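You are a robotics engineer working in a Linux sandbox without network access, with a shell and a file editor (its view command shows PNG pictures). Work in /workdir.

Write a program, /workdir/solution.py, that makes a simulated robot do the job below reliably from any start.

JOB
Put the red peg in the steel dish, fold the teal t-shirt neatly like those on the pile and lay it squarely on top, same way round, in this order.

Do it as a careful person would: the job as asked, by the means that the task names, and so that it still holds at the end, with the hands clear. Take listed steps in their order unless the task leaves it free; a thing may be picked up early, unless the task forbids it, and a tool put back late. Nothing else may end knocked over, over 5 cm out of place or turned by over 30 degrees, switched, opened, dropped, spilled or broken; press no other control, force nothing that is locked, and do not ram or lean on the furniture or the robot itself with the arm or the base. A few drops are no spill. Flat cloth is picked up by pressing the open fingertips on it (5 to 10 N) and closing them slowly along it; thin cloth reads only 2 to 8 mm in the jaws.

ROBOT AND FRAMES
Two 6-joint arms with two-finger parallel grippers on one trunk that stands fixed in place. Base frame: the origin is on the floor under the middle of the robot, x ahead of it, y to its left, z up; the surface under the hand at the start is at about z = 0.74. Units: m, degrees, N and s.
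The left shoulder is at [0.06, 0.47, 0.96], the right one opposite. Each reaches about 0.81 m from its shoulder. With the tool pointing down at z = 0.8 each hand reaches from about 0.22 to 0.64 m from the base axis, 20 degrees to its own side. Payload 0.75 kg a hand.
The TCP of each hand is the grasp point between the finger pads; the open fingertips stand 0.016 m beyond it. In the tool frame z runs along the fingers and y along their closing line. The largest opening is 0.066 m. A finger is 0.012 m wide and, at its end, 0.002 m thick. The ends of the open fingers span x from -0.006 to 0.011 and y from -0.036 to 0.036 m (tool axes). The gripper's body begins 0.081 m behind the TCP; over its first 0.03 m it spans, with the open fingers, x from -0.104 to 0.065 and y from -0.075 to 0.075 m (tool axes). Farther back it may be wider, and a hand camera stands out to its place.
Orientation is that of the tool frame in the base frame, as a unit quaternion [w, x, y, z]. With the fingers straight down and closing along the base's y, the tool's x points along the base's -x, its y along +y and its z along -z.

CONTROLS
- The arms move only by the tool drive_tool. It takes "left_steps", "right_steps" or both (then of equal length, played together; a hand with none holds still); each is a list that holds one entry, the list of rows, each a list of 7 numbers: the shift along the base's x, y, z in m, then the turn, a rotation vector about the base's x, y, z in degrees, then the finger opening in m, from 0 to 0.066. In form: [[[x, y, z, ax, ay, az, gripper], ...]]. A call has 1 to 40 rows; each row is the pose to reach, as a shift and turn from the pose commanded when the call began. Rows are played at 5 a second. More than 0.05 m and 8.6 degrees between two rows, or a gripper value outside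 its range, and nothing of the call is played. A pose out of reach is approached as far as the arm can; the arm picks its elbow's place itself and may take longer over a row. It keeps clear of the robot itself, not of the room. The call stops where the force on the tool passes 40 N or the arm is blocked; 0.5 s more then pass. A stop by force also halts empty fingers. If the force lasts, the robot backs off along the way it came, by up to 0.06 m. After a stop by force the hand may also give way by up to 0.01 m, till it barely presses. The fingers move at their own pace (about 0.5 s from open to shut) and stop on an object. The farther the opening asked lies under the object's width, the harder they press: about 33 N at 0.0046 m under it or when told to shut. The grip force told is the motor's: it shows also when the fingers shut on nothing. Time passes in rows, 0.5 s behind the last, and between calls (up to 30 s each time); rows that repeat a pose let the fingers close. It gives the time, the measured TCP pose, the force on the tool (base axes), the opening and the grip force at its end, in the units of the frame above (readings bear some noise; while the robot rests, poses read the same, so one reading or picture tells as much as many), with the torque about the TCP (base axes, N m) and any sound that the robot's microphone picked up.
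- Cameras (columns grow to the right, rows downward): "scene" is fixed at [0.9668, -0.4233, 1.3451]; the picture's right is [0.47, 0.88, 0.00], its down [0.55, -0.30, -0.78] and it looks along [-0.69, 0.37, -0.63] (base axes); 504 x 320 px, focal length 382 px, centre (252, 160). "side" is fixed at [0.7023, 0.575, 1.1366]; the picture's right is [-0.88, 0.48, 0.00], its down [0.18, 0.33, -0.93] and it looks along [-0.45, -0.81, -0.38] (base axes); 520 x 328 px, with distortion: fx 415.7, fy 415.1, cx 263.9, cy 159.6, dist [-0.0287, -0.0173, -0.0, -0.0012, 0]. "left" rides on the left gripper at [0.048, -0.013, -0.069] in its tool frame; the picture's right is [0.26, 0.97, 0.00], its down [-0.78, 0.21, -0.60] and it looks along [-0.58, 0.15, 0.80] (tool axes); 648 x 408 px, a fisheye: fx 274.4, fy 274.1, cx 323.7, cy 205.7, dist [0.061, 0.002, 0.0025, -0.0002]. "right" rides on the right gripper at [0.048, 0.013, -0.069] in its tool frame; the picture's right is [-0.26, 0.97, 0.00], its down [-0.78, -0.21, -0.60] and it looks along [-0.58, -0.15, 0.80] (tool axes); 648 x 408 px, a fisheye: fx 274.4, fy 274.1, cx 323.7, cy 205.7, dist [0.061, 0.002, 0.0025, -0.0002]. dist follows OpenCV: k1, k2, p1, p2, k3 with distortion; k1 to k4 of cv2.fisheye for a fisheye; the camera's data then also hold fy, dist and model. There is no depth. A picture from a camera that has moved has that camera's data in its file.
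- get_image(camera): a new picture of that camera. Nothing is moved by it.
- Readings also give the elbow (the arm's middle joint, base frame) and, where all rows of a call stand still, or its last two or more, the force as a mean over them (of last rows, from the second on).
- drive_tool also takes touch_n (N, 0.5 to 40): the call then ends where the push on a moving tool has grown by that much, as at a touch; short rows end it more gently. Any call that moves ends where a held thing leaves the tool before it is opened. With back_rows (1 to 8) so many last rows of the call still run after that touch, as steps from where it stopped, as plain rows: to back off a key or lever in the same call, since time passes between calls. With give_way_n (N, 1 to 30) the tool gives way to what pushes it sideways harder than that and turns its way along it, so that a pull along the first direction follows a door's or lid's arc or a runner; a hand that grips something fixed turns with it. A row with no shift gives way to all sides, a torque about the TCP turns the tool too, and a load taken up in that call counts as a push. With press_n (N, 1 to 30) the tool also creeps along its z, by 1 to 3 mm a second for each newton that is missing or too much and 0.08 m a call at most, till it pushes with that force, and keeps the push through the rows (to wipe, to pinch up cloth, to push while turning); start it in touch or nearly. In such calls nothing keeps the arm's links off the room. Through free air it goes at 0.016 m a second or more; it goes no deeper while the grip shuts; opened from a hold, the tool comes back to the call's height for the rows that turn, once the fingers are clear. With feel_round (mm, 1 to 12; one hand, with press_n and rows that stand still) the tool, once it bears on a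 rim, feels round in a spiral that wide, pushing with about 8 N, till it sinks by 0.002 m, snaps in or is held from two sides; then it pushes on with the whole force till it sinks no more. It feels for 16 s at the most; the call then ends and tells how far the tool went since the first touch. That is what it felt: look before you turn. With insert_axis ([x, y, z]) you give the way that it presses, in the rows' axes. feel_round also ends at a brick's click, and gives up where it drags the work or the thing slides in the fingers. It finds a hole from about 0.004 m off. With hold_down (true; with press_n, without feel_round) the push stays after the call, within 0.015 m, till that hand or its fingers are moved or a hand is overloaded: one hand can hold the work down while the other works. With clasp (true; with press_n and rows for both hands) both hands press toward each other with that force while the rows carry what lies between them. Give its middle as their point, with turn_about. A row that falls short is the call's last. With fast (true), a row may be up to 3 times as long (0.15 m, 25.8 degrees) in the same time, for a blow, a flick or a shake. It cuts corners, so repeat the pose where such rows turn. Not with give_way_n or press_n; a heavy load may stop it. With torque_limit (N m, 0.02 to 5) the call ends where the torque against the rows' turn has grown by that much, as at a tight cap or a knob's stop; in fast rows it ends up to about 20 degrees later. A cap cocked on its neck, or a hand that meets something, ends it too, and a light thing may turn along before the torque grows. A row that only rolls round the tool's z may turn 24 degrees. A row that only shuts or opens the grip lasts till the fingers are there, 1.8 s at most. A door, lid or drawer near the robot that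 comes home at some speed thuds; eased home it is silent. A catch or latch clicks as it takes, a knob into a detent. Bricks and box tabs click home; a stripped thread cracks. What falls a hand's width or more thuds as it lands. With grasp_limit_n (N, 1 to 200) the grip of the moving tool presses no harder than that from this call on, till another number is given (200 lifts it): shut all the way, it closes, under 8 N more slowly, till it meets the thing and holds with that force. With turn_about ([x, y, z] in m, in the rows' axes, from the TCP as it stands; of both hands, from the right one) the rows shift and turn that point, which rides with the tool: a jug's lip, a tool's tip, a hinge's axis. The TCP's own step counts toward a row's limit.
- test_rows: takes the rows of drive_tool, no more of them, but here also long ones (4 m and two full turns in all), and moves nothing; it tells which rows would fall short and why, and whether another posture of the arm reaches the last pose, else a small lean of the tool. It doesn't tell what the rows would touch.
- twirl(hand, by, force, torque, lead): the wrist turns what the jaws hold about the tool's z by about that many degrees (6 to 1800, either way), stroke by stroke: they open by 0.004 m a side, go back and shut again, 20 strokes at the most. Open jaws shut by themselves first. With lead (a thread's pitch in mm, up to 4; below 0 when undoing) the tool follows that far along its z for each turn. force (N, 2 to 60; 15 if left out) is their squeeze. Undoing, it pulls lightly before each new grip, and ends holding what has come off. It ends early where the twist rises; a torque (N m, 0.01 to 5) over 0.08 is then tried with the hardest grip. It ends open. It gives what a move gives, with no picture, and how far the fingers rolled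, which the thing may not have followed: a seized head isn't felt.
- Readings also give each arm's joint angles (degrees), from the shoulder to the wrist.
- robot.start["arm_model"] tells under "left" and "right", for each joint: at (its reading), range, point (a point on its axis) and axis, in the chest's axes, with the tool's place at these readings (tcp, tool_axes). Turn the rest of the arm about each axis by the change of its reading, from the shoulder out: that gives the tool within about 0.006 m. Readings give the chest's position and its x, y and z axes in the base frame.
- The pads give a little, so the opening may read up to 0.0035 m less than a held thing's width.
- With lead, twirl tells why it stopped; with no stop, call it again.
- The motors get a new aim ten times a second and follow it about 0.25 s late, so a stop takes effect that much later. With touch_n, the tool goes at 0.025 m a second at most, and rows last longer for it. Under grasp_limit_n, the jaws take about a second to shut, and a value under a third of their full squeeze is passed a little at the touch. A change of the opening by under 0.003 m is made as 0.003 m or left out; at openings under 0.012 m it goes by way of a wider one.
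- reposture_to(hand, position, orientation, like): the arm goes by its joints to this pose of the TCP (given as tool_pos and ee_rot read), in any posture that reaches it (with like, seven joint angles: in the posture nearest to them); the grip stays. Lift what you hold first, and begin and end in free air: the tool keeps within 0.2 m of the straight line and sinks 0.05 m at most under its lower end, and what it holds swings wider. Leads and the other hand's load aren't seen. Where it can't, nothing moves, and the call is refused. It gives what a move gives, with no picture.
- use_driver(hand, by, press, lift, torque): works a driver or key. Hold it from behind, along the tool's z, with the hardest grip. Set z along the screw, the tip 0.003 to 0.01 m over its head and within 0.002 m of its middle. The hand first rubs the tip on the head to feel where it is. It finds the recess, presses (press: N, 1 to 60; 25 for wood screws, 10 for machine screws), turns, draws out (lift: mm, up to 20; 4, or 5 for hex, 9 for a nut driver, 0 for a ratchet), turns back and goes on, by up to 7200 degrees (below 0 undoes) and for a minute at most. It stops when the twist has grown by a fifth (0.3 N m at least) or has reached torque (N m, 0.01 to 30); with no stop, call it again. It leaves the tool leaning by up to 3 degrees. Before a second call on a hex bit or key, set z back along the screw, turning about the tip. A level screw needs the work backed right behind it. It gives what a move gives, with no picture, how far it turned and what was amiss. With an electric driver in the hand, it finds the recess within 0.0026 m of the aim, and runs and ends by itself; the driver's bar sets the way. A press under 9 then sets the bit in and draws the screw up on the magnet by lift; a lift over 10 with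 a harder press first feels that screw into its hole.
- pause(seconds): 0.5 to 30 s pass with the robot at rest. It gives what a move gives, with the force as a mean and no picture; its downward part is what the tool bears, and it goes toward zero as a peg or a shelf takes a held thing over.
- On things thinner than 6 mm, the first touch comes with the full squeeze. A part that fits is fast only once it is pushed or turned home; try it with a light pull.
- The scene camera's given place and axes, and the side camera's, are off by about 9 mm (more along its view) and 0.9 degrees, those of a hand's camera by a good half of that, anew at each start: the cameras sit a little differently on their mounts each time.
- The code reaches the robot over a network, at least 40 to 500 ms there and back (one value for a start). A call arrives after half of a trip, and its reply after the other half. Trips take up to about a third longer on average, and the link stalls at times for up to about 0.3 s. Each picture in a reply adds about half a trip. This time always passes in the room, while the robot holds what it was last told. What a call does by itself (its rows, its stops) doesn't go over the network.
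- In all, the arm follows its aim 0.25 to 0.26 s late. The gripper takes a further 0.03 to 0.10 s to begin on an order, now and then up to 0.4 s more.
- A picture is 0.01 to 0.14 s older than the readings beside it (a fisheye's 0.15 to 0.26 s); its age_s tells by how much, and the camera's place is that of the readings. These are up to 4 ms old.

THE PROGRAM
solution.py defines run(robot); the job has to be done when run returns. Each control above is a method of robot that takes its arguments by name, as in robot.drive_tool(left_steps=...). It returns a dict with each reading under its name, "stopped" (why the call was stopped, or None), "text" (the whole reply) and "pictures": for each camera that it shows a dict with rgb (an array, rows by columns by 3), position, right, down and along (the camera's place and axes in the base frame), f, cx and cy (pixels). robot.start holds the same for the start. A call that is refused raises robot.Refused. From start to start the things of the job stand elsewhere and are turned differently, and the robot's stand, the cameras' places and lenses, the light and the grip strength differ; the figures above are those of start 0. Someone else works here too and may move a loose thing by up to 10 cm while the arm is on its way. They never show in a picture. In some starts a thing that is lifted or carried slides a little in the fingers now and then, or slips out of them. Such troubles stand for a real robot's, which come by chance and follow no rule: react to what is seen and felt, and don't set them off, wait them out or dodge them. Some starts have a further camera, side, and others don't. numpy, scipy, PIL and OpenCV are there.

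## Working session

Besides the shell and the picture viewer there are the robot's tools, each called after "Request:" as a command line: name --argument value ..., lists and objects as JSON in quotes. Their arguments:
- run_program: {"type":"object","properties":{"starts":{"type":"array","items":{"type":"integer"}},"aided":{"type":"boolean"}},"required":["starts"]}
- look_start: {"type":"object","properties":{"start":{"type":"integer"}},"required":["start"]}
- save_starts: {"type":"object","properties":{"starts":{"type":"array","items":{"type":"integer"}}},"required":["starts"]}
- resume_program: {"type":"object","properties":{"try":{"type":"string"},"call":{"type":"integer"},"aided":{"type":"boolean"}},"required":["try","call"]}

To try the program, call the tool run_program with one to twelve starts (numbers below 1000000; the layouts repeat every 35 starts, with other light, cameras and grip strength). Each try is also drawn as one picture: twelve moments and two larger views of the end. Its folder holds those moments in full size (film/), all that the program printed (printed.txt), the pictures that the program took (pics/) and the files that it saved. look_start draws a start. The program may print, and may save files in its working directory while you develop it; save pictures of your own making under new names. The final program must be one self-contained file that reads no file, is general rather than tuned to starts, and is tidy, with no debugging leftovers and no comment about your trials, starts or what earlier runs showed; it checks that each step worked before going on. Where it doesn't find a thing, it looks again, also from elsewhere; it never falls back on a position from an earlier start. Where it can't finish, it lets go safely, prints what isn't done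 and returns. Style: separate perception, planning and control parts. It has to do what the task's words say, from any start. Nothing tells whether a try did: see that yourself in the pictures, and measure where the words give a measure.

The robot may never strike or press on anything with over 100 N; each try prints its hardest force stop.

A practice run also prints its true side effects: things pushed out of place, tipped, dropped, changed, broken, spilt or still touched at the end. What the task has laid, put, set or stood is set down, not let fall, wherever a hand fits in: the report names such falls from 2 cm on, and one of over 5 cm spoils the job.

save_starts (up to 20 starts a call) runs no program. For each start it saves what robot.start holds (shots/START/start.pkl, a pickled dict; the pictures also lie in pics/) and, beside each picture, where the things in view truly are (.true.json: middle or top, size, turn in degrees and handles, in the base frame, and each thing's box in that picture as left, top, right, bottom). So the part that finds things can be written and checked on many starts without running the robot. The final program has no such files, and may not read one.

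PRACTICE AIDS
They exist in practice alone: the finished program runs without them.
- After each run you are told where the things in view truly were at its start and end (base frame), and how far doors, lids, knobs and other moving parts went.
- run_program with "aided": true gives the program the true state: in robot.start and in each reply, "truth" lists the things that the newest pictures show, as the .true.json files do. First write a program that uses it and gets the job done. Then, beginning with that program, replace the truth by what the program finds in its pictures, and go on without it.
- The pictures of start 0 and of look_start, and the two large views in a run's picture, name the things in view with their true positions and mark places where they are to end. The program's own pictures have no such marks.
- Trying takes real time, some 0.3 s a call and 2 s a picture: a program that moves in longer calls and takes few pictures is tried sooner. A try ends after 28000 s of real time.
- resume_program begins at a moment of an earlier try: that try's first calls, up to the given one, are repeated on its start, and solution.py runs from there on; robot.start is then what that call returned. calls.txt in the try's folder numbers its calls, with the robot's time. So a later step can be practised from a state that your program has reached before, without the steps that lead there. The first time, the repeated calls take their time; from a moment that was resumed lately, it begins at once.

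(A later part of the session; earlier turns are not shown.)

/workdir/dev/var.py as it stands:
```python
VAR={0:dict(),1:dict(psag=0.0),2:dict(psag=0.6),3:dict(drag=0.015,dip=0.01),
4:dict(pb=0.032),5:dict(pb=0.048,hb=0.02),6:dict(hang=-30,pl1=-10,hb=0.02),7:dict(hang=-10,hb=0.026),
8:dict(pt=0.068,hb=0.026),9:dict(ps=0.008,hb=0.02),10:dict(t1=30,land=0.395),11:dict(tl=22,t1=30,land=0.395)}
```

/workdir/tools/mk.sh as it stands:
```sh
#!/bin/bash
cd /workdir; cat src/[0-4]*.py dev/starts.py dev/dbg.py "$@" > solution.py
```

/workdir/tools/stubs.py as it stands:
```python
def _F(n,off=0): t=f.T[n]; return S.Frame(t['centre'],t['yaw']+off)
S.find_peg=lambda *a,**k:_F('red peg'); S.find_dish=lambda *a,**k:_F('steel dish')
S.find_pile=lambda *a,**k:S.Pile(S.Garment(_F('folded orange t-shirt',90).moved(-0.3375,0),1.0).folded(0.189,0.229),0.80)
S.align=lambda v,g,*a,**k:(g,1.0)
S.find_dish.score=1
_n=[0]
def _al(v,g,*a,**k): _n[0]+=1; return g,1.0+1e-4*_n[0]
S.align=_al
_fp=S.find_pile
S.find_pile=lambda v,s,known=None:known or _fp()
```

```bash
cd /workdir && cat src/10_see.py src/11_things.py
```

```text
# ======================================================================================
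# Perception
# ======================================================================================

# A finger's outline near its end, and a hull of all of it, from its inner face (tool axes).
FINGER_EDGES = np.array([[(-0.0145, 0.0037, -0.025), (-0.0005, 0, 0.016)],
                         [(-0.0005, 0, 0.016), (0.009, 0, 0.016)],
                         [(0.009, 0.002, 0.016), (0.0183, 0.0167, -0.025)]])
FINGER_HULLS = (
    np.vstack([FINGER_EDGES.reshape(-1, 3), [(-0.032, 0.008, -0.075), (0.026, 0.03, -0.06), (0.026, 0.006, -0.06)]]),
    np.array([(x, y, z) for x in (-0.02, 0.021) for y, z in
              ((0.012, -0.025), (0.021, -0.024), (0.04, -0.03), (0.052, -0.05), (0.05, -0.08), (0.01, -0.08))]))

# The right half of a t-shirt's outline, from the middle of its hem to the nape.
HALF_SHIRT = np.array([(0, 0), (0, -0.167), (0.261, -0.167), (0.247, -0.207), (0.338, -0.259), (0.347, -0.253),
                       (0.40, -0.167), (0.438, -0.072), (0.452, -0.054), (0.442, -0.04), (0.437, -0.02), (0.436, 0)])
SHIRT = np.vstack([HALF_SHIRT, HALF_SHIRT[-2:0:-1] * [1, -1]])


class HandEye:
    """How a hand and its camera truly lie, against what the motors tell."""

    # Likely sizes of the joints' offsets and of their sag (degrees), and of the arm's own shift (m).
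    SPREADS = [1, 1, 1, 2.5, 2, 2.5] + [0.7, 0.7, 0.7, 1.0] + [0.006] * 3

    def __init__(self):
        self.values = np.zeros(len(self.SPREADS))
        self.mount = np.zeros(3)

    def error(self, jacobian):
        offsets = self.values[:6] + np.r_[0, self.values[6:10], 0] * jacobian[2] / 0.4
        return jacobian @ np.radians(offsets) + np.r_[self.values[10:], 0, 0, 0]


class View:
    """One picture of a hand's fisheye camera."""

    def __init__(self, picture, reading, jacobian, eye):
        self.rgb = picture["rgb"]
        self.reading, self.jacobian, self.eye = reading, jacobian, eye
        self.focal = np.array([picture["f"], picture.get("fy", picture["f"])])
        self.centre = np.array([picture["cx"], picture["cy"]])
        self.distortion = np.array(picture["dist"][:4])
        self.lens = (np.array(picture["position"]) - reading.tcp) @ reading.axes
        self.lens_axes = np.array([picture[key] for key in ("right", "down", "along")]) @ reading.axes
        self.colour = cv2.GaussianBlur(self.rgb.astype(np.float32), (0, 0), 0.8)
        self._clear = None

    @property
    def pose(self):
        return nudged(self.reading, self.eye.error(self.jacobian))

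    def _bend(self, angle):
        return 1 + sum(k * angle ** (2 * i + 2) for i, k in enumerate(self.distortion))

    def pixels_of_tool(self, points):
        ray = (points - self.lens - self.eye.mount) @ self.lens_axes.T
        radius = np.maximum(np.linalg.norm(ray[..., :2], axis=-1, keepdims=True), 1e-9)
        angle = np.minimum(np.arctan2(radius, ray[..., 2:]), 1.9)
        return ray[..., :2] / radius * angle * self._bend(angle) * self.focal + self.centre

    def pixels(self, points):
        pose = self.pose
        return self.pixels_of_tool((points - pose.tcp) @ pose.axes)

    def tool_rays(self, pixels):
        flat = (pixels - self.centre) / self.focal
        bent = np.maximum(np.linalg.norm(flat, axis=-1, keepdims=True), 1e-9)
        angle = bent
        for _ in range(6):
            angle = bent / self._bend(angle)
        return np.concatenate([flat / bent * np.sin(angle), np.cos(angle)], -1) @ self.lens_axes

    def cast(self, tool_rays):
        """The lens's place and these rays in the base frame."""
        pose = self.pose
        return pose.tcp + pose.axes @ (self.lens + self.eye.mount), tool_rays @ pose.axes.T

    @property
    def clear(self):
        """Mask of the pixels that show neither the own fingers nor the lens's dark rim."""
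        if self._clear is None:
            hidden = np.zeros(self.rgb.shape[:2], np.uint8)
            share = np.linspace(0, 1, 7)[:, None, None, None]
            for hull in FINGER_HULLS:
                for side in (-1, 1):
                    corners = (hull + [0, self.reading.opening / 2, 0]) * [1, side, 1]
                    lines = (corners[:, None] * share + corners * (1 - share)).reshape(-1, 3)
                    cv2.fillConvexPoly(hidden, cv2.convexHull(self.pixels_of_tool(lines).astype(np.int32)), 1)
            rows, columns = np.indices(hidden.shape)
            hidden[np.hypot(columns - self.centre[0], rows - self.centre[1]) > 0.48 * hidden.shape[1]] = 1
            hidden[[0, -1]] = 1
            self._clear = cv2.dilate(hidden, np.ones((11, 11))) == 0
        return self._clear

    def teal(self):
        red, green, blue = np.moveaxis(self.colour, -1, 0)
        return (np.minimum(green, blue) - red) / (green + 12) > 0.2

    def red(self):
        red, green, blue = np.moveaxis(self.colour, -1, 0)
        return (red - np.maximum(green, blue) > 0.26 * (red + 12)) & (green - blue < 0.3 * (red - blue))

    def warm(self):
        red, _, blue = np.moveaxis(self.colour, -1, 0)
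        return red - blue > 0.33 * (red + 12)

    def glints(self):
        """How far each pixel is on a thin, bright and colourless line (0 to 1)."""
        light = np.log(self.colour.mean(-1) + 10)
        ridge = cv2.morphologyEx(light, cv2.MORPH_TOPHAT, cv2.getStructuringElement(cv2.MORPH_ELLIPSE, (11, 11)))
        coloured = cv2.dilate((self.warm() | self.teal()).astype(np.uint8), np.ones((7, 7))) > 0
        return np.where(coloured, 0, np.clip(ridge / 0.15 - 0.3, 0, 1))

    def border(self, mask, count=300):
        """Rays (tool axes) through the border of a mask's large blobs, where nothing hides it."""
        contours = cv2.findContours(mask.astype(np.uint8), cv2.RETR_EXTERNAL, cv2.CHAIN_APPROX_NONE)[0]
        points = np.vstack([c[:, 0] for c in contours if cv2.contourArea(c) > 300] + [np.zeros((0, 2), int)])
        value = self.colour.max(-1)
        robot = (value < 0.45 * np.median(value[self.clear])) & ~mask
        robot = cv2.dilate(cv2.morphologyEx(robot.astype(np.uint8), cv2.MORPH_OPEN, np.ones((7, 7))), np.ones((9, 9)))
        points = points[(self.clear & (robot == 0))[points[:, 1], points[:, 0]]]
        rays = self.tool_rays(points.astype(float))
        rays = rays[self.cast(rays)[1][:, 2] < -0.25]
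        return rays[::max(1, len(rays) // count)]

    def sample(self, image, points):
        """An image's values at points of the room, and whether each is in plain sight."""
        pixel = np.round(self.pixels(points)).astype(int)
        column = np.clip(pixel[..., 0], 0, image.shape[1] - 1)
        row = np.clip(pixel[..., 1], 0, image.shape[0] - 1)
        return image[row, column], self.clear[row, column]


def on_level(lens, rays, z):
    return lens[:2] + rays[..., :2] * (z - lens[2]) / np.minimum(rays[..., 2:], -0.05)


def lifted(points, z):
    return np.concatenate([points, np.full_like(points[..., :1], z)], -1)


def find_mount(views):
    """The camera's offset on its hand, from where the open fingers show against the brighter room."""
    view = views[0]
    light = np.log(np.max([v.colour.max(-1) for v in views], 0) + 10)
    share = np.linspace(0.08, 0.92, 12)[:, None]
    points, normals = [], []
    for side in (-1, 1):
        edges = (FINGER_EDGES + [0, view.reading.opening / 2, 0]) * [1, side, 1]
        inside = view.pixels_of_tool(edges.mean((0, 1)))
        for start, end in edges:
            points.append(start + share * (end - start))
            pixel = view.pixels_of_tool(points[-1])
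            normal = np.gradient(pixel, axis=0)[:, ::-1] * [1, -1]
            normal *= np.sign(((pixel - inside) * normal).sum(1, keepdims=True))
            normals.append(normal / np.linalg.norm(normal, axis=1, keepdims=True))
    points, normals = np.vstack(points), np.vstack(normals)
    grid = np.indices((9, 9, 9)).reshape(3, -1).T - 4
    offset = np.zeros(3)
    for step, reach in ((0.0025, 5.0), (0.001, 2.5), (0.0004, 1.5)):
        offsets = offset + grid * step
        pixel = view.pixels_of_tool(points - offsets[:, None])
        outer, inner = (map_coordinates(light, np.moveaxis((pixel + k * normals)[..., ::-1], -1, 0), order=1,
                                        mode="nearest") for k in (reach, -reach))
        score = np.clip(outer - inner, -0.6, 0.6).mean(1) - 160 * (offsets ** 2).sum(1)
        offset = offsets[score.argmax()]
    return view.eye.mount + offset


class Plan:
    """A grid over the table, on which what several views show is put together."""

    def __init__(self, frame=Frame((0, 0), 0), s=(0.1, 0.86), t=(-0.7, 0.6), cell=0.004):
        self.frame, self.cell = frame, cell
        self.local = np.stack(np.meshgrid(np.arange(*s, cell), np.arange(*t, cell), indexing="ij"), -1)
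        self.points = frame.place(self.local)

    def votes(self, views, masks, z):
        """From 1 where all views show their mask to -1 where none does; 0 where unseen."""
        total, weight = np.zeros((2, *self.points.shape[:2]))
        points = lifted(self.points, z)
        for view, mask in zip(views, masks):
            hit, seen = view.sample(mask, points)
            ray = points - view.cast(np.zeros(3))[0]
            share = seen * (np.abs(ray[..., 2]) / np.linalg.norm(ray, axis=-1)) ** 4
            total += share * (2.0 * hit - 1)
            weight += share
        return (total / (weight + 0.01)).astype(np.float32)

    def disc(self, radius):
        return cv2.getStructuringElement(cv2.MORPH_ELLIPSE, (2 * round(radius / self.cell) + 1,) * 2)

    def stamp(self, polygon, angle, line=0.0):
        """A polygon, or its edge as a line so wide, drawn round the middle of a kernel that sums to 1."""
        half = int((np.linalg.norm(polygon, axis=1).max() + line) / self.cell) + 2
        kernel = np.zeros((2 * half + 1,) * 2, np.float32)
        corners = Frame((0, 0), angle - self.frame.angle).place(polygon) / self.cell + half
        corners = [np.round(16 * corners[:, ::-1]).astype(np.int32)]
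        if line:
            cv2.polylines(kernel, corners, True, 1, round(line / self.cell), shift=4)
        else:
            cv2.fillPoly(kernel, corners, 1, shift=4)
        return kernel / kernel.sum()

    def best(self, scores_at, angles):
        """The frame with the highest score among all cells and angles, and that score."""
        best = (None, -np.inf)
        for angle in angles:
            scores = scores_at(angle)
            cell = np.unravel_index(scores.argmax(), scores.shape)
            if scores[cell] > best[1]:
                best = (Frame(self.points[cell], angle), float(scores[cell]))
        return best

    def best_match(self, votes, polygon, angles):
        """The frame in which a polygon covers the votes best."""
        middle = (polygon.max(0) + polygon.min(0)) / 2
        frame, _ = self.best(lambda angle: mean_under(self.stamp(polygon - middle, angle), votes), angles)
        return frame.moved(*-middle)


def mean_under(kernel, grid):
    return cv2.filter2D(grid, -1, kernel, borderType=cv2.BORDER_CONSTANT)


def plan_round(spot, reach, cell):
    return Plan(Frame(spot, 0), (-reach, reach), (-reach, reach), cell)


def misses(view, rays, frame, polygon, height=0.0, base=TABLE):
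    """By about how many pixels rays pass outside the silhouette of a polygon of some height."""
    lens, rays = view.cast(rays)
    levels = (0.002,) if height == 0 else np.linspace(0.002, height - 0.002, 2 + int(height / 0.02))
    gap = np.min([outside_by(frame.local(on_level(lens, rays, base + z)), polygon) for z in levels], 0)
    return gap * view.focal[0] * np.abs(rays[:, 2]) ** 1.5 / (lens[2] - base)


def fit(errors, spreads, widths=(12, 4, 1.5)):
    """Values near zero (within their spreads) that make most of the pixel errors small."""
    spreads = np.array(spreads, float)
    values = np.zeros(len(spreads))
    for width in widths:
        def residuals(x):
            error = errors(x * spreads)
            return np.r_[0.3 * np.sign(error) * np.sqrt(np.log1p((error / width) ** 2)) * 1.5, x]
        values = least_squares(residuals, values, diff_step=None, max_nfev=25, xtol=1e-3, ftol=1e-4).x
    return values * spreads


def calibrate(views, eyes):
    """Find the spread-out shirt and both hands' errors together; gives it and the fit's quality."""
    masks = [view.teal() for view in views]
    plan = Plan()
    guess = plan.best_match(plan.votes(views, masks, TABLE), SHIRT, range(-180, 180, 6))
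    borders = [view.border(mask, 120) for view, mask in zip(views, masks)]

    def adopt(x):
        for eye, values in zip(eyes, np.split(x[4:], len(eyes))):
            eye.values = values
        return guess.moved(x[0], x[1], x[2], (0.22, 0)), 1 + x[3]

    def errors(x):
        frame, scale = adopt(x)
        return np.concatenate([misses(v, b, frame, SHIRT * scale) for v, b in zip(views, borders)])

    x = fit(errors, [0.05, 0.05, 10, 0.01] + HandEye.SPREADS * len(eyes))
    return Garment(*adopt(x)), np.mean(np.abs(errors(x)) < 2.5)


class Garment:
    """The shirt as it lies: its frame (at the middle of the hem, toward the collar) and its folds.

    A fold is told by where it passes the two ends of the part that is left: "left" and "right" by
    their t at the hem and at the shoulder, "waist" by its s at the right and at the left.
    """

    def __init__(self, frame, scale, folds=None):
        self.frame, self.scale, self.folds = frame, scale, dict(folds or {})
        self.length = SHIRT[:, 0].max() * scale

    def but(self, frame=None, **folds):
        return Garment(frame or self.frame, self.scale, {**self.folds, **folds})

    def folded(self, width, length):
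        """This shirt as it lies when it is folded to a size."""
        return self.but(left=np.full(2, width / 2), right=np.full(2, -width / 2), waist=np.full(2, self.length - length))

    @property
    def width(self):
        return np.mean(self.folds["left"] - self.folds["right"])

    @property
    def folded_length(self):
        return self.length - np.mean(self.folds["waist"])

    @property
    def middle(self):
        """The frame at the middle of the folded shirt."""
        return self.frame.moved(self.length - self.folded_length / 2, np.mean([self.folds["left"], self.folds["right"]]))

    @property
    def thickness(self):
        return (0.0, 0.010, 0.012, 0.028)[len(self.folds)]

    @property
    def outline(self):
        outline = SHIRT * self.scale
        for name, (a, b) in self.folds.items():
            line = {"left": ((self.length, b), (0, a)), "right": ((0, a), (self.length, b)),
                    "waist": ((b, 0.1), (a, -0.1))}[name]
            outline = cut(outline, *line)
        return outline


def align(views, guess, near=None, reach=0.03, slack=0.015, base=TABLE, radius=0.1, swivel=2):
    """Fit a garment to what the views show, or only round one of its points; gives it and the fit's quality."""
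    pivot = guess.outline.mean(0) if near is None else np.array(near)
    borders = []
    for view in views:
        rays = view.border(view.teal(), 600)
        if near is not None:
            rays = rays[np.linalg.norm(guess.frame.local(on_level(*view.cast(rays), base)) - pivot, axis=1) < radius]
        borders.append(rays[::max(1, len(rays) // 200)])
    if sum(map(len, borders)) < 20:
        return guess, 0.0

    def adopt(x):
        folds = {name: fold + x[3 + 2 * i:5 + 2 * i] for i, (name, fold) in enumerate(guess.folds.items())}
        return guess.but(guess.frame.moved(*x[:3], pivot), **folds)

    def errors(x):
        shirt = adopt(x)
        outline = shirt.outline
        return np.concatenate([misses(view, rays, shirt.frame, outline, shirt.thickness, base)
                               for view, rays in zip(views, borders)])

    spreads = [reach, reach, 8 if near is None else swivel] + [slack] * 2 * len(guess.folds)
    x = fit(errors, spreads, (15, 5, 2) if near is None else (25, 8, 4))
    return adopt(x), np.mean(np.abs(errors(x)) < (4 if near is None else 8))


def search(views, guess, angles=range(-30, 31, 3)):
    """Find a garment anywhere on the table, turned about as guessed."""
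    plan = Plan()
    votes = plan.votes(views, [view.teal() for view in views], TABLE + guess.thickness / 2)
    frame = plan.best_match(votes, guess.outline, [guess.frame.angle + angle for angle in angles])
    return align(views, guess.but(frame))


PEG_LENGTH, PEG_HEIGHT = 0.08, 0.016
DISH_RIM = rounded_rectangle(0.127, 0.097, 0.02)
DISH_HEIGHT = 0.027


def find_peg(views, pile, near=None, floor=TABLE):
    """The frame of a red blob of the peg's size that is no part of a larger thing, or None."""
    plan = Plan(cell=0.002) if near is None else plan_round(near, 0.18, 0.0015)
    z = floor + PEG_HEIGHT / 2
    red = plan.votes(views, [view.red() for view in views], z) > 0.05
    warm = plan.votes(views, [view.warm() for view in views], z) > 0.05
    count, labels = cv2.connectedComponents(cv2.morphologyEx(red.astype(np.uint8), cv2.MORPH_CLOSE, plan.disc(0.008)))
    found = []
    for label in range(1, count):
        blob = (labels == label).astype(np.uint8)
        points = plan.points[blob > 0]
        if len(points) * plan.cell ** 2 < 0.0004:
            continue
        frame = Frame(points.mean(0), bearing(np.linalg.svd(points - points.mean(0), full_matrices=False)[2][0]))
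        low, high = np.percentile(frame.local(points), (1, 99), axis=0)
        length, width = high - low
        crowd = warm[cv2.dilate(blob, plan.disc(0.018)) > cv2.dilate(blob, plan.disc(0.008))].mean()
        on_pile = outside_by(pile.shirt.frame.local(frame.origin[None]), pile.shirt.outline)[0] < 0.012
        if 0.05 < length < 0.11 and width < 0.035 and crowd < 0.25 and not on_pile:
            away = 0 if near is None else np.linalg.norm(frame.origin - near)
            found.append((abs(length - PEG_LENGTH) + 0.2 * crowd + 0.2 * away, frame.moved(*(low + high) / 2)))
    return min(found, key=lambda pair: pair[0])[1] if found else None


def find_dish(views, near=None):
    """The frame of the steel dish, by its gleaming rim, or None."""
    plan = Plan(cell=0.003) if near is None else plan_round(near, 0.2, 0.0015)
    z = TABLE + DISH_HEIGHT
    seen = plan.votes(views, [view.clear for view in views], z)
    gleam = cv2.GaussianBlur(plan.votes(views, [view.glints() for view in views], z) + seen, (0, 0), 1.0) / 2
    frame, score = plan.best(lambda angle: mean_under(plan.stamp(DISH_RIM, angle, 0.003), gleam)
                             - mean_under(plan.stamp(DISH_RIM * 1.3, angle, 0.006), gleam), range(0, 180, 4))
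    find_dish.score = score
    return frame if score > 0.15 else None


class Pile:
    """The pile's top shirt, as a folded garment, and the level that it offers."""

    def __init__(self, shirt, top):
        self.shirt, self.top = shirt, top

    def at(self, middle):
        return Pile(self.shirt.but(middle.moved(*-self.shirt.frame.local(self.shirt.middle.origin))), self.top)


def seams(views, frame, z):
    """How strongly thin dark lines, as of a collar, show in a patch round a frame."""
    points = lifted(Plan(frame, (-0.025, 0.025), (-0.05, 0.05), 0.002).points, z)
    depths = []
    for view in views:
        green, seen = view.sample(view.colour[..., 1], points)
        if seen.all():
            light = cv2.GaussianBlur(np.log(green + 10), (0, 0), 1.0)
            depths.append(np.mean(cv2.morphologyEx(light, cv2.MORPH_BLACKHAT, np.ones((13, 13))) ** 2))
    return np.mean(depths) if depths else np.nan


def find_pile(views, scale, known=None):
    """Find the pile and measure its shirts, or find a known pile again; None if it is not seen."""
    masks = [view.warm() for view in views]
    shirt = Garment(None, scale).folded(0.19 * scale, 0.23 * scale) if known is None else known.shirt
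    height = 0.06 if known is None else known.top - TABLE
    plan = Plan()
    angles = range(-180, 180, 4) if known is None else shirt.frame.angle + np.arange(-32, 33, 4)
    guess = plan.best_match(plan.votes(views, masks, TABLE + height - 0.01), shirt.outline, angles)
    middle = (shirt.length - shirt.folded_length / 2, 0)
    if known is None:
        front, back = (seams(views, guess.moved(middle[0] + s, 0), TABLE + height) for s in (0.055, -0.055))
        log('  seams', round(front * 1e3, 2), round(back * 1e3, 2))
        if not max(front, back) > 2 * min(back, front):
            return None
        guess = guess.moved(0, 0, 0 if front > back else 180, middle)
    borders = []
    for view, mask in zip(views, masks):
        rays = view.border(mask, 600)
        rays = rays[outside_by(guess.local(on_level(*view.cast(rays), TABLE + height / 2)), shirt.outline) < 0.06]
        borders.append(rays[::max(1, len(rays) // 120)])
    if sum(map(len, borders)) < 40:
        return None

    def adopt(x):
        sized = shirt.folded(shirt.width + x[3], shirt.folded_length + x[4])
        return Pile(sized.but(guess.moved(*x[:3], middle)), TABLE + height + x[5])

    def errors(x):
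        pile = adopt(x)
        return np.concatenate([misses(view, rays, pile.shirt.frame, pile.shirt.outline, pile.top - TABLE)
                               for view, rays in zip(views, borders)])

    spreads = [0.03, 0.03, 8] + ([0.01, 0.01, 0.006] if known is None else [0.001] * 3)
    x = fit(errors, spreads, (10, 4))
    return adopt(x) if np.mean(1 / (1 + (errors(x) / 3) ** 2)) > 0.4 else None
```

```bash
cd /workdir && cat dev/dbg.py dev/starts.py; sed -i 's/6:dict(hang=-30,pl1=-10,hb=0.02)/6:dict(hang=-24,hb=0.02)/' dev/var.py && tools/mk.sh dev/var.py && python3 tools/dry.py 0,6,11 2>&1 | tail -30
```

```text
import pickle,time
LOG=open('log.txt','w')
def log(*a): print(*a,file=LOG,flush=True)
BODY=np.array([[x,y,z] for x,yy in((-0.104,0.04),(-0.03,0.075),(0.065,0.075)) for y in(-yy,yy) for z in(-0.081,-0.111)])
PICS=[]; TAG=['']
def tag(t): TAG[0]=t; log('==',t)
def truth(r,name):
    for t in r.get('truth',[]):
        if t['name']==name: return t
_cf=Arm.command_for
def cf(s,pose):
    c=_cf(s,pose); q=s.aim_joints; e=np.linalg.norm(s.chain.forward(q)[0]+s.eye.error(s.aim_jacobian)[:3]-pose.tcp)
    if not hasattr(s,'n'): s.n=0
    s.n+=(e>0.006 or abs(q[5])>168)
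    if s.n>12: return c
    if e>0.006 or q[1]>67.5 or q[2]<12: log('  UNREACHABLE',s.hand,np.round(pose.tcp,3),round(e,3),q.round())
    if abs(q[4])<15: log('  WRIST',s.hand,np.round(pose.tcp,3),q.round())
    if abs(q[5])>168: log('  ROLL',s.hand,np.round(pose.tcp,3),q.round())
    B=pose.tcp+BODY@pose.axes.T
    if ((B[:,0]<0.162)&(B[:,2]<0.905)).any(): log('  PLATE',s.hand,np.round(pose.tcp,3))
    if B[:,2].min()<0.755: log('  TABLE',s.hand,np.round(pose.tcp,3))
    return c
Arm.command_for=cf
JL=[]; ROWS={}; _rf=Arm.rows_for
def rf(s,poses):
    r=_rf(s,poses); ROWS[s.hand].append(r); return r
Arm.rows_for=rf
_mv=Rig.move; NCALL=[0]
def mv(s,paths,**kw):
    pre={h:tuple(s[h].reading) for h in paths}
    for h in paths: ROWS[h]=[]
    ok=_mv(s,paths,**kw); r=s.reply
    for h in paths:
        a=s[h]; log(f"t={r['clock']:.1f} {h} tip {np.round(a.tip,3)} err {np.round((a.pose.tcp-a.aim.tcp)*1000)} dR {np.round(turn_between(a.aim.axes,a.pose.axes),1)} F {a.force} w {r[h+'_width']}")
    for h in paths: JL.append((h,kw.get('press_n',0),ok,s[h].joints,s[h].aim_joints,s[h].lag.copy(),s[h].jacobian[2],pre[h],ROWS[h]))
    ex=[l for l in r['text'].split('\n') if l and not l.startswith(('clock','left_','right_','chest','left joints','right joints','stops so far'))and 'stops so far' not in l]
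    if ex or not ok: log('  !!',ok,r['stopped'],ex)
    return ok
Rig.move=mv
_vw=Rig.view
def vw(s,hand,reply=None):
    v=_vw(s,hand,reply); PICS.append((TAG[0],hand,v)); sh=truth(s.shown,'teal t-shirt')
    if sh and str(sh)!=getattr(s,'lastsh',''): s.lastsh=str(sh); log('  truth',{k:x for k,x in sh.items() if k not in('name','corners','box')})
    return v
Rig.view=vw
def scene(rig):
    r=rig.robot.get_image(camera='scene')
    if 'pictures' in r: PICS.append((TAG[0],'scene',r['pictures']['scene']))
def dump():
    out=[]
    for t,h,v in PICS:
        if isinstance(v,dict): out.append((t,h,v)); continue
        p=v.pose; A=v.lens_axes@p.axes.T
        out.append((t,h,dict(rgb=v.rgb,position=v.cast(np.zeros(3))[0],right=A[0],down=A[1],along=A[2],f=v.focal[0],fy=v.focal[1],cx=v.centre[0],cy=v.centre[1],dist=v.distortion,model='fisheye',clear=np.packbits(v.clear),
            raw=dict(reading=tuple(v.reading),jacobian=v.jacobian,lens=v.lens,lens_axes=v.lens_axes,values=v.eye.values,mount=v.eye.mount))))
    pickle.dump(out,open('pics.pkl','wb')); pickle.dump(JL,open('joints.pkl','wb'))
def show(g,q=None): log('  SHIRT',g.frame.origin.round(3),round(g.frame.angle,1),{k:np.round(v,3).tolist() for k,v in g.folds.items()},'q',q and round(q,2))
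def which(robot):
    return min(STARTS,key=lambda k:np.abs(np.array(STARTS[k])-robot.start['left_tool_pos']).sum())
def run(robot):
    import traceback
    try: main(robot)
    except Exception:
        log(traceback.format_exc()); print('EXC',traceback.format_exc().split('\n')[-2])
    finally: dump()
def report(j):
    f=lambda F:F and (F.origin.round(3).tolist(),round(F.angle))
    log('  THINGS peg',f(j.peg),'dish',f(j.dish),'pile',j.pile and (f(j.pile.shirt.middle),np.round([j.pile.shirt.width,j.pile.shirt.folded_length,j.pile.top],3)))
def main(robot):
    V.update(VAR.get(which(robot),{})); log(V); Job(robot).do()
STARTS={0: [0.3469, 0.0693, 0.9928], 1: [0.3468, 0.0726, 1.0203], 2: [0.3503, 0.0504, 0.9745], 3: [0.2788, 0.0801, 1.054], 4: [0.3472, 0.0653, 0.9766], 5: [0.3195, 0.1537, 1.0236], 6: [0.2854, 0.0528, 1.0471], 7: [0.3387, 0.1024, 0.9903], 8: [0.3422, 0.0919, 1.0206], 9: [0.2789, 0.0816, 1.0642], 10: [0.3334, 0.1193, 1.0125], 11: [0.3466, 0.0721, 0.9772], 12: [0.3401, 0.1005, 1.0434], 13: [0.284, 0.0589, 1.0501], 14: [0.3474, 0.0699, 1.0056], 15: [0.3358, 0.1119, 1.0131], 16: [0.2803, 0.0748, 1.0675], 17: [0.285, 0.0529, 1.0643], 18: [0.2782, 0.0835, 1.0711], 19: [0.2838, 0.0586, 1.0581], 20: [0.3393, 0.1035, 1.0387], 21: [0.3369, 0.1095, 1.0278], 22: [0.3305, 0.1272, 1.0102], 23: [0.3305, 0.1269, 1.0238], 24: [0.3465, 0.0721, 0.986], 25: [0.3277, 0.1355, 1.0549], 26: [0.278, 0.0834, 1.0532], 27: [0.2805, 0.0725, 1.0671], 28: [0.3379, 0.1042, 0.9874], 29: [0.3492, 0.059, 1.0226], 30: [0.3807, 0.1737, 0.9888], 31: [0.3465, 0.0744, 1.0371], 32: [0.2766, 0.0873, 1.0732], 33: [0.3433, 0.0883, 1.0069], 34: [0.3507, 0.0489, 1.032]}
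start 0 clock 257
   == slide4 4   HANDS CLOSE 0.024
   == hanging 2   HANDS CLOSE 0.033
start 6 clock 256
   == slide4 4   HANDS CLOSE 0.024
   == hanging 2   HANDS CLOSE 0.028
start 11 clock 257
   == slide4 4   HANDS CLOSE 0.024
   == bundle 1   HANDS CLOSE 0.026
   == bundle hover 5   HANDS CLOSE 0.026
   == hanging 2   HANDS CLOSE 0.025
   == laying 1   HANDS CLOSE 0.029
   == laid 1   HANDS CLOSE 0.033
```

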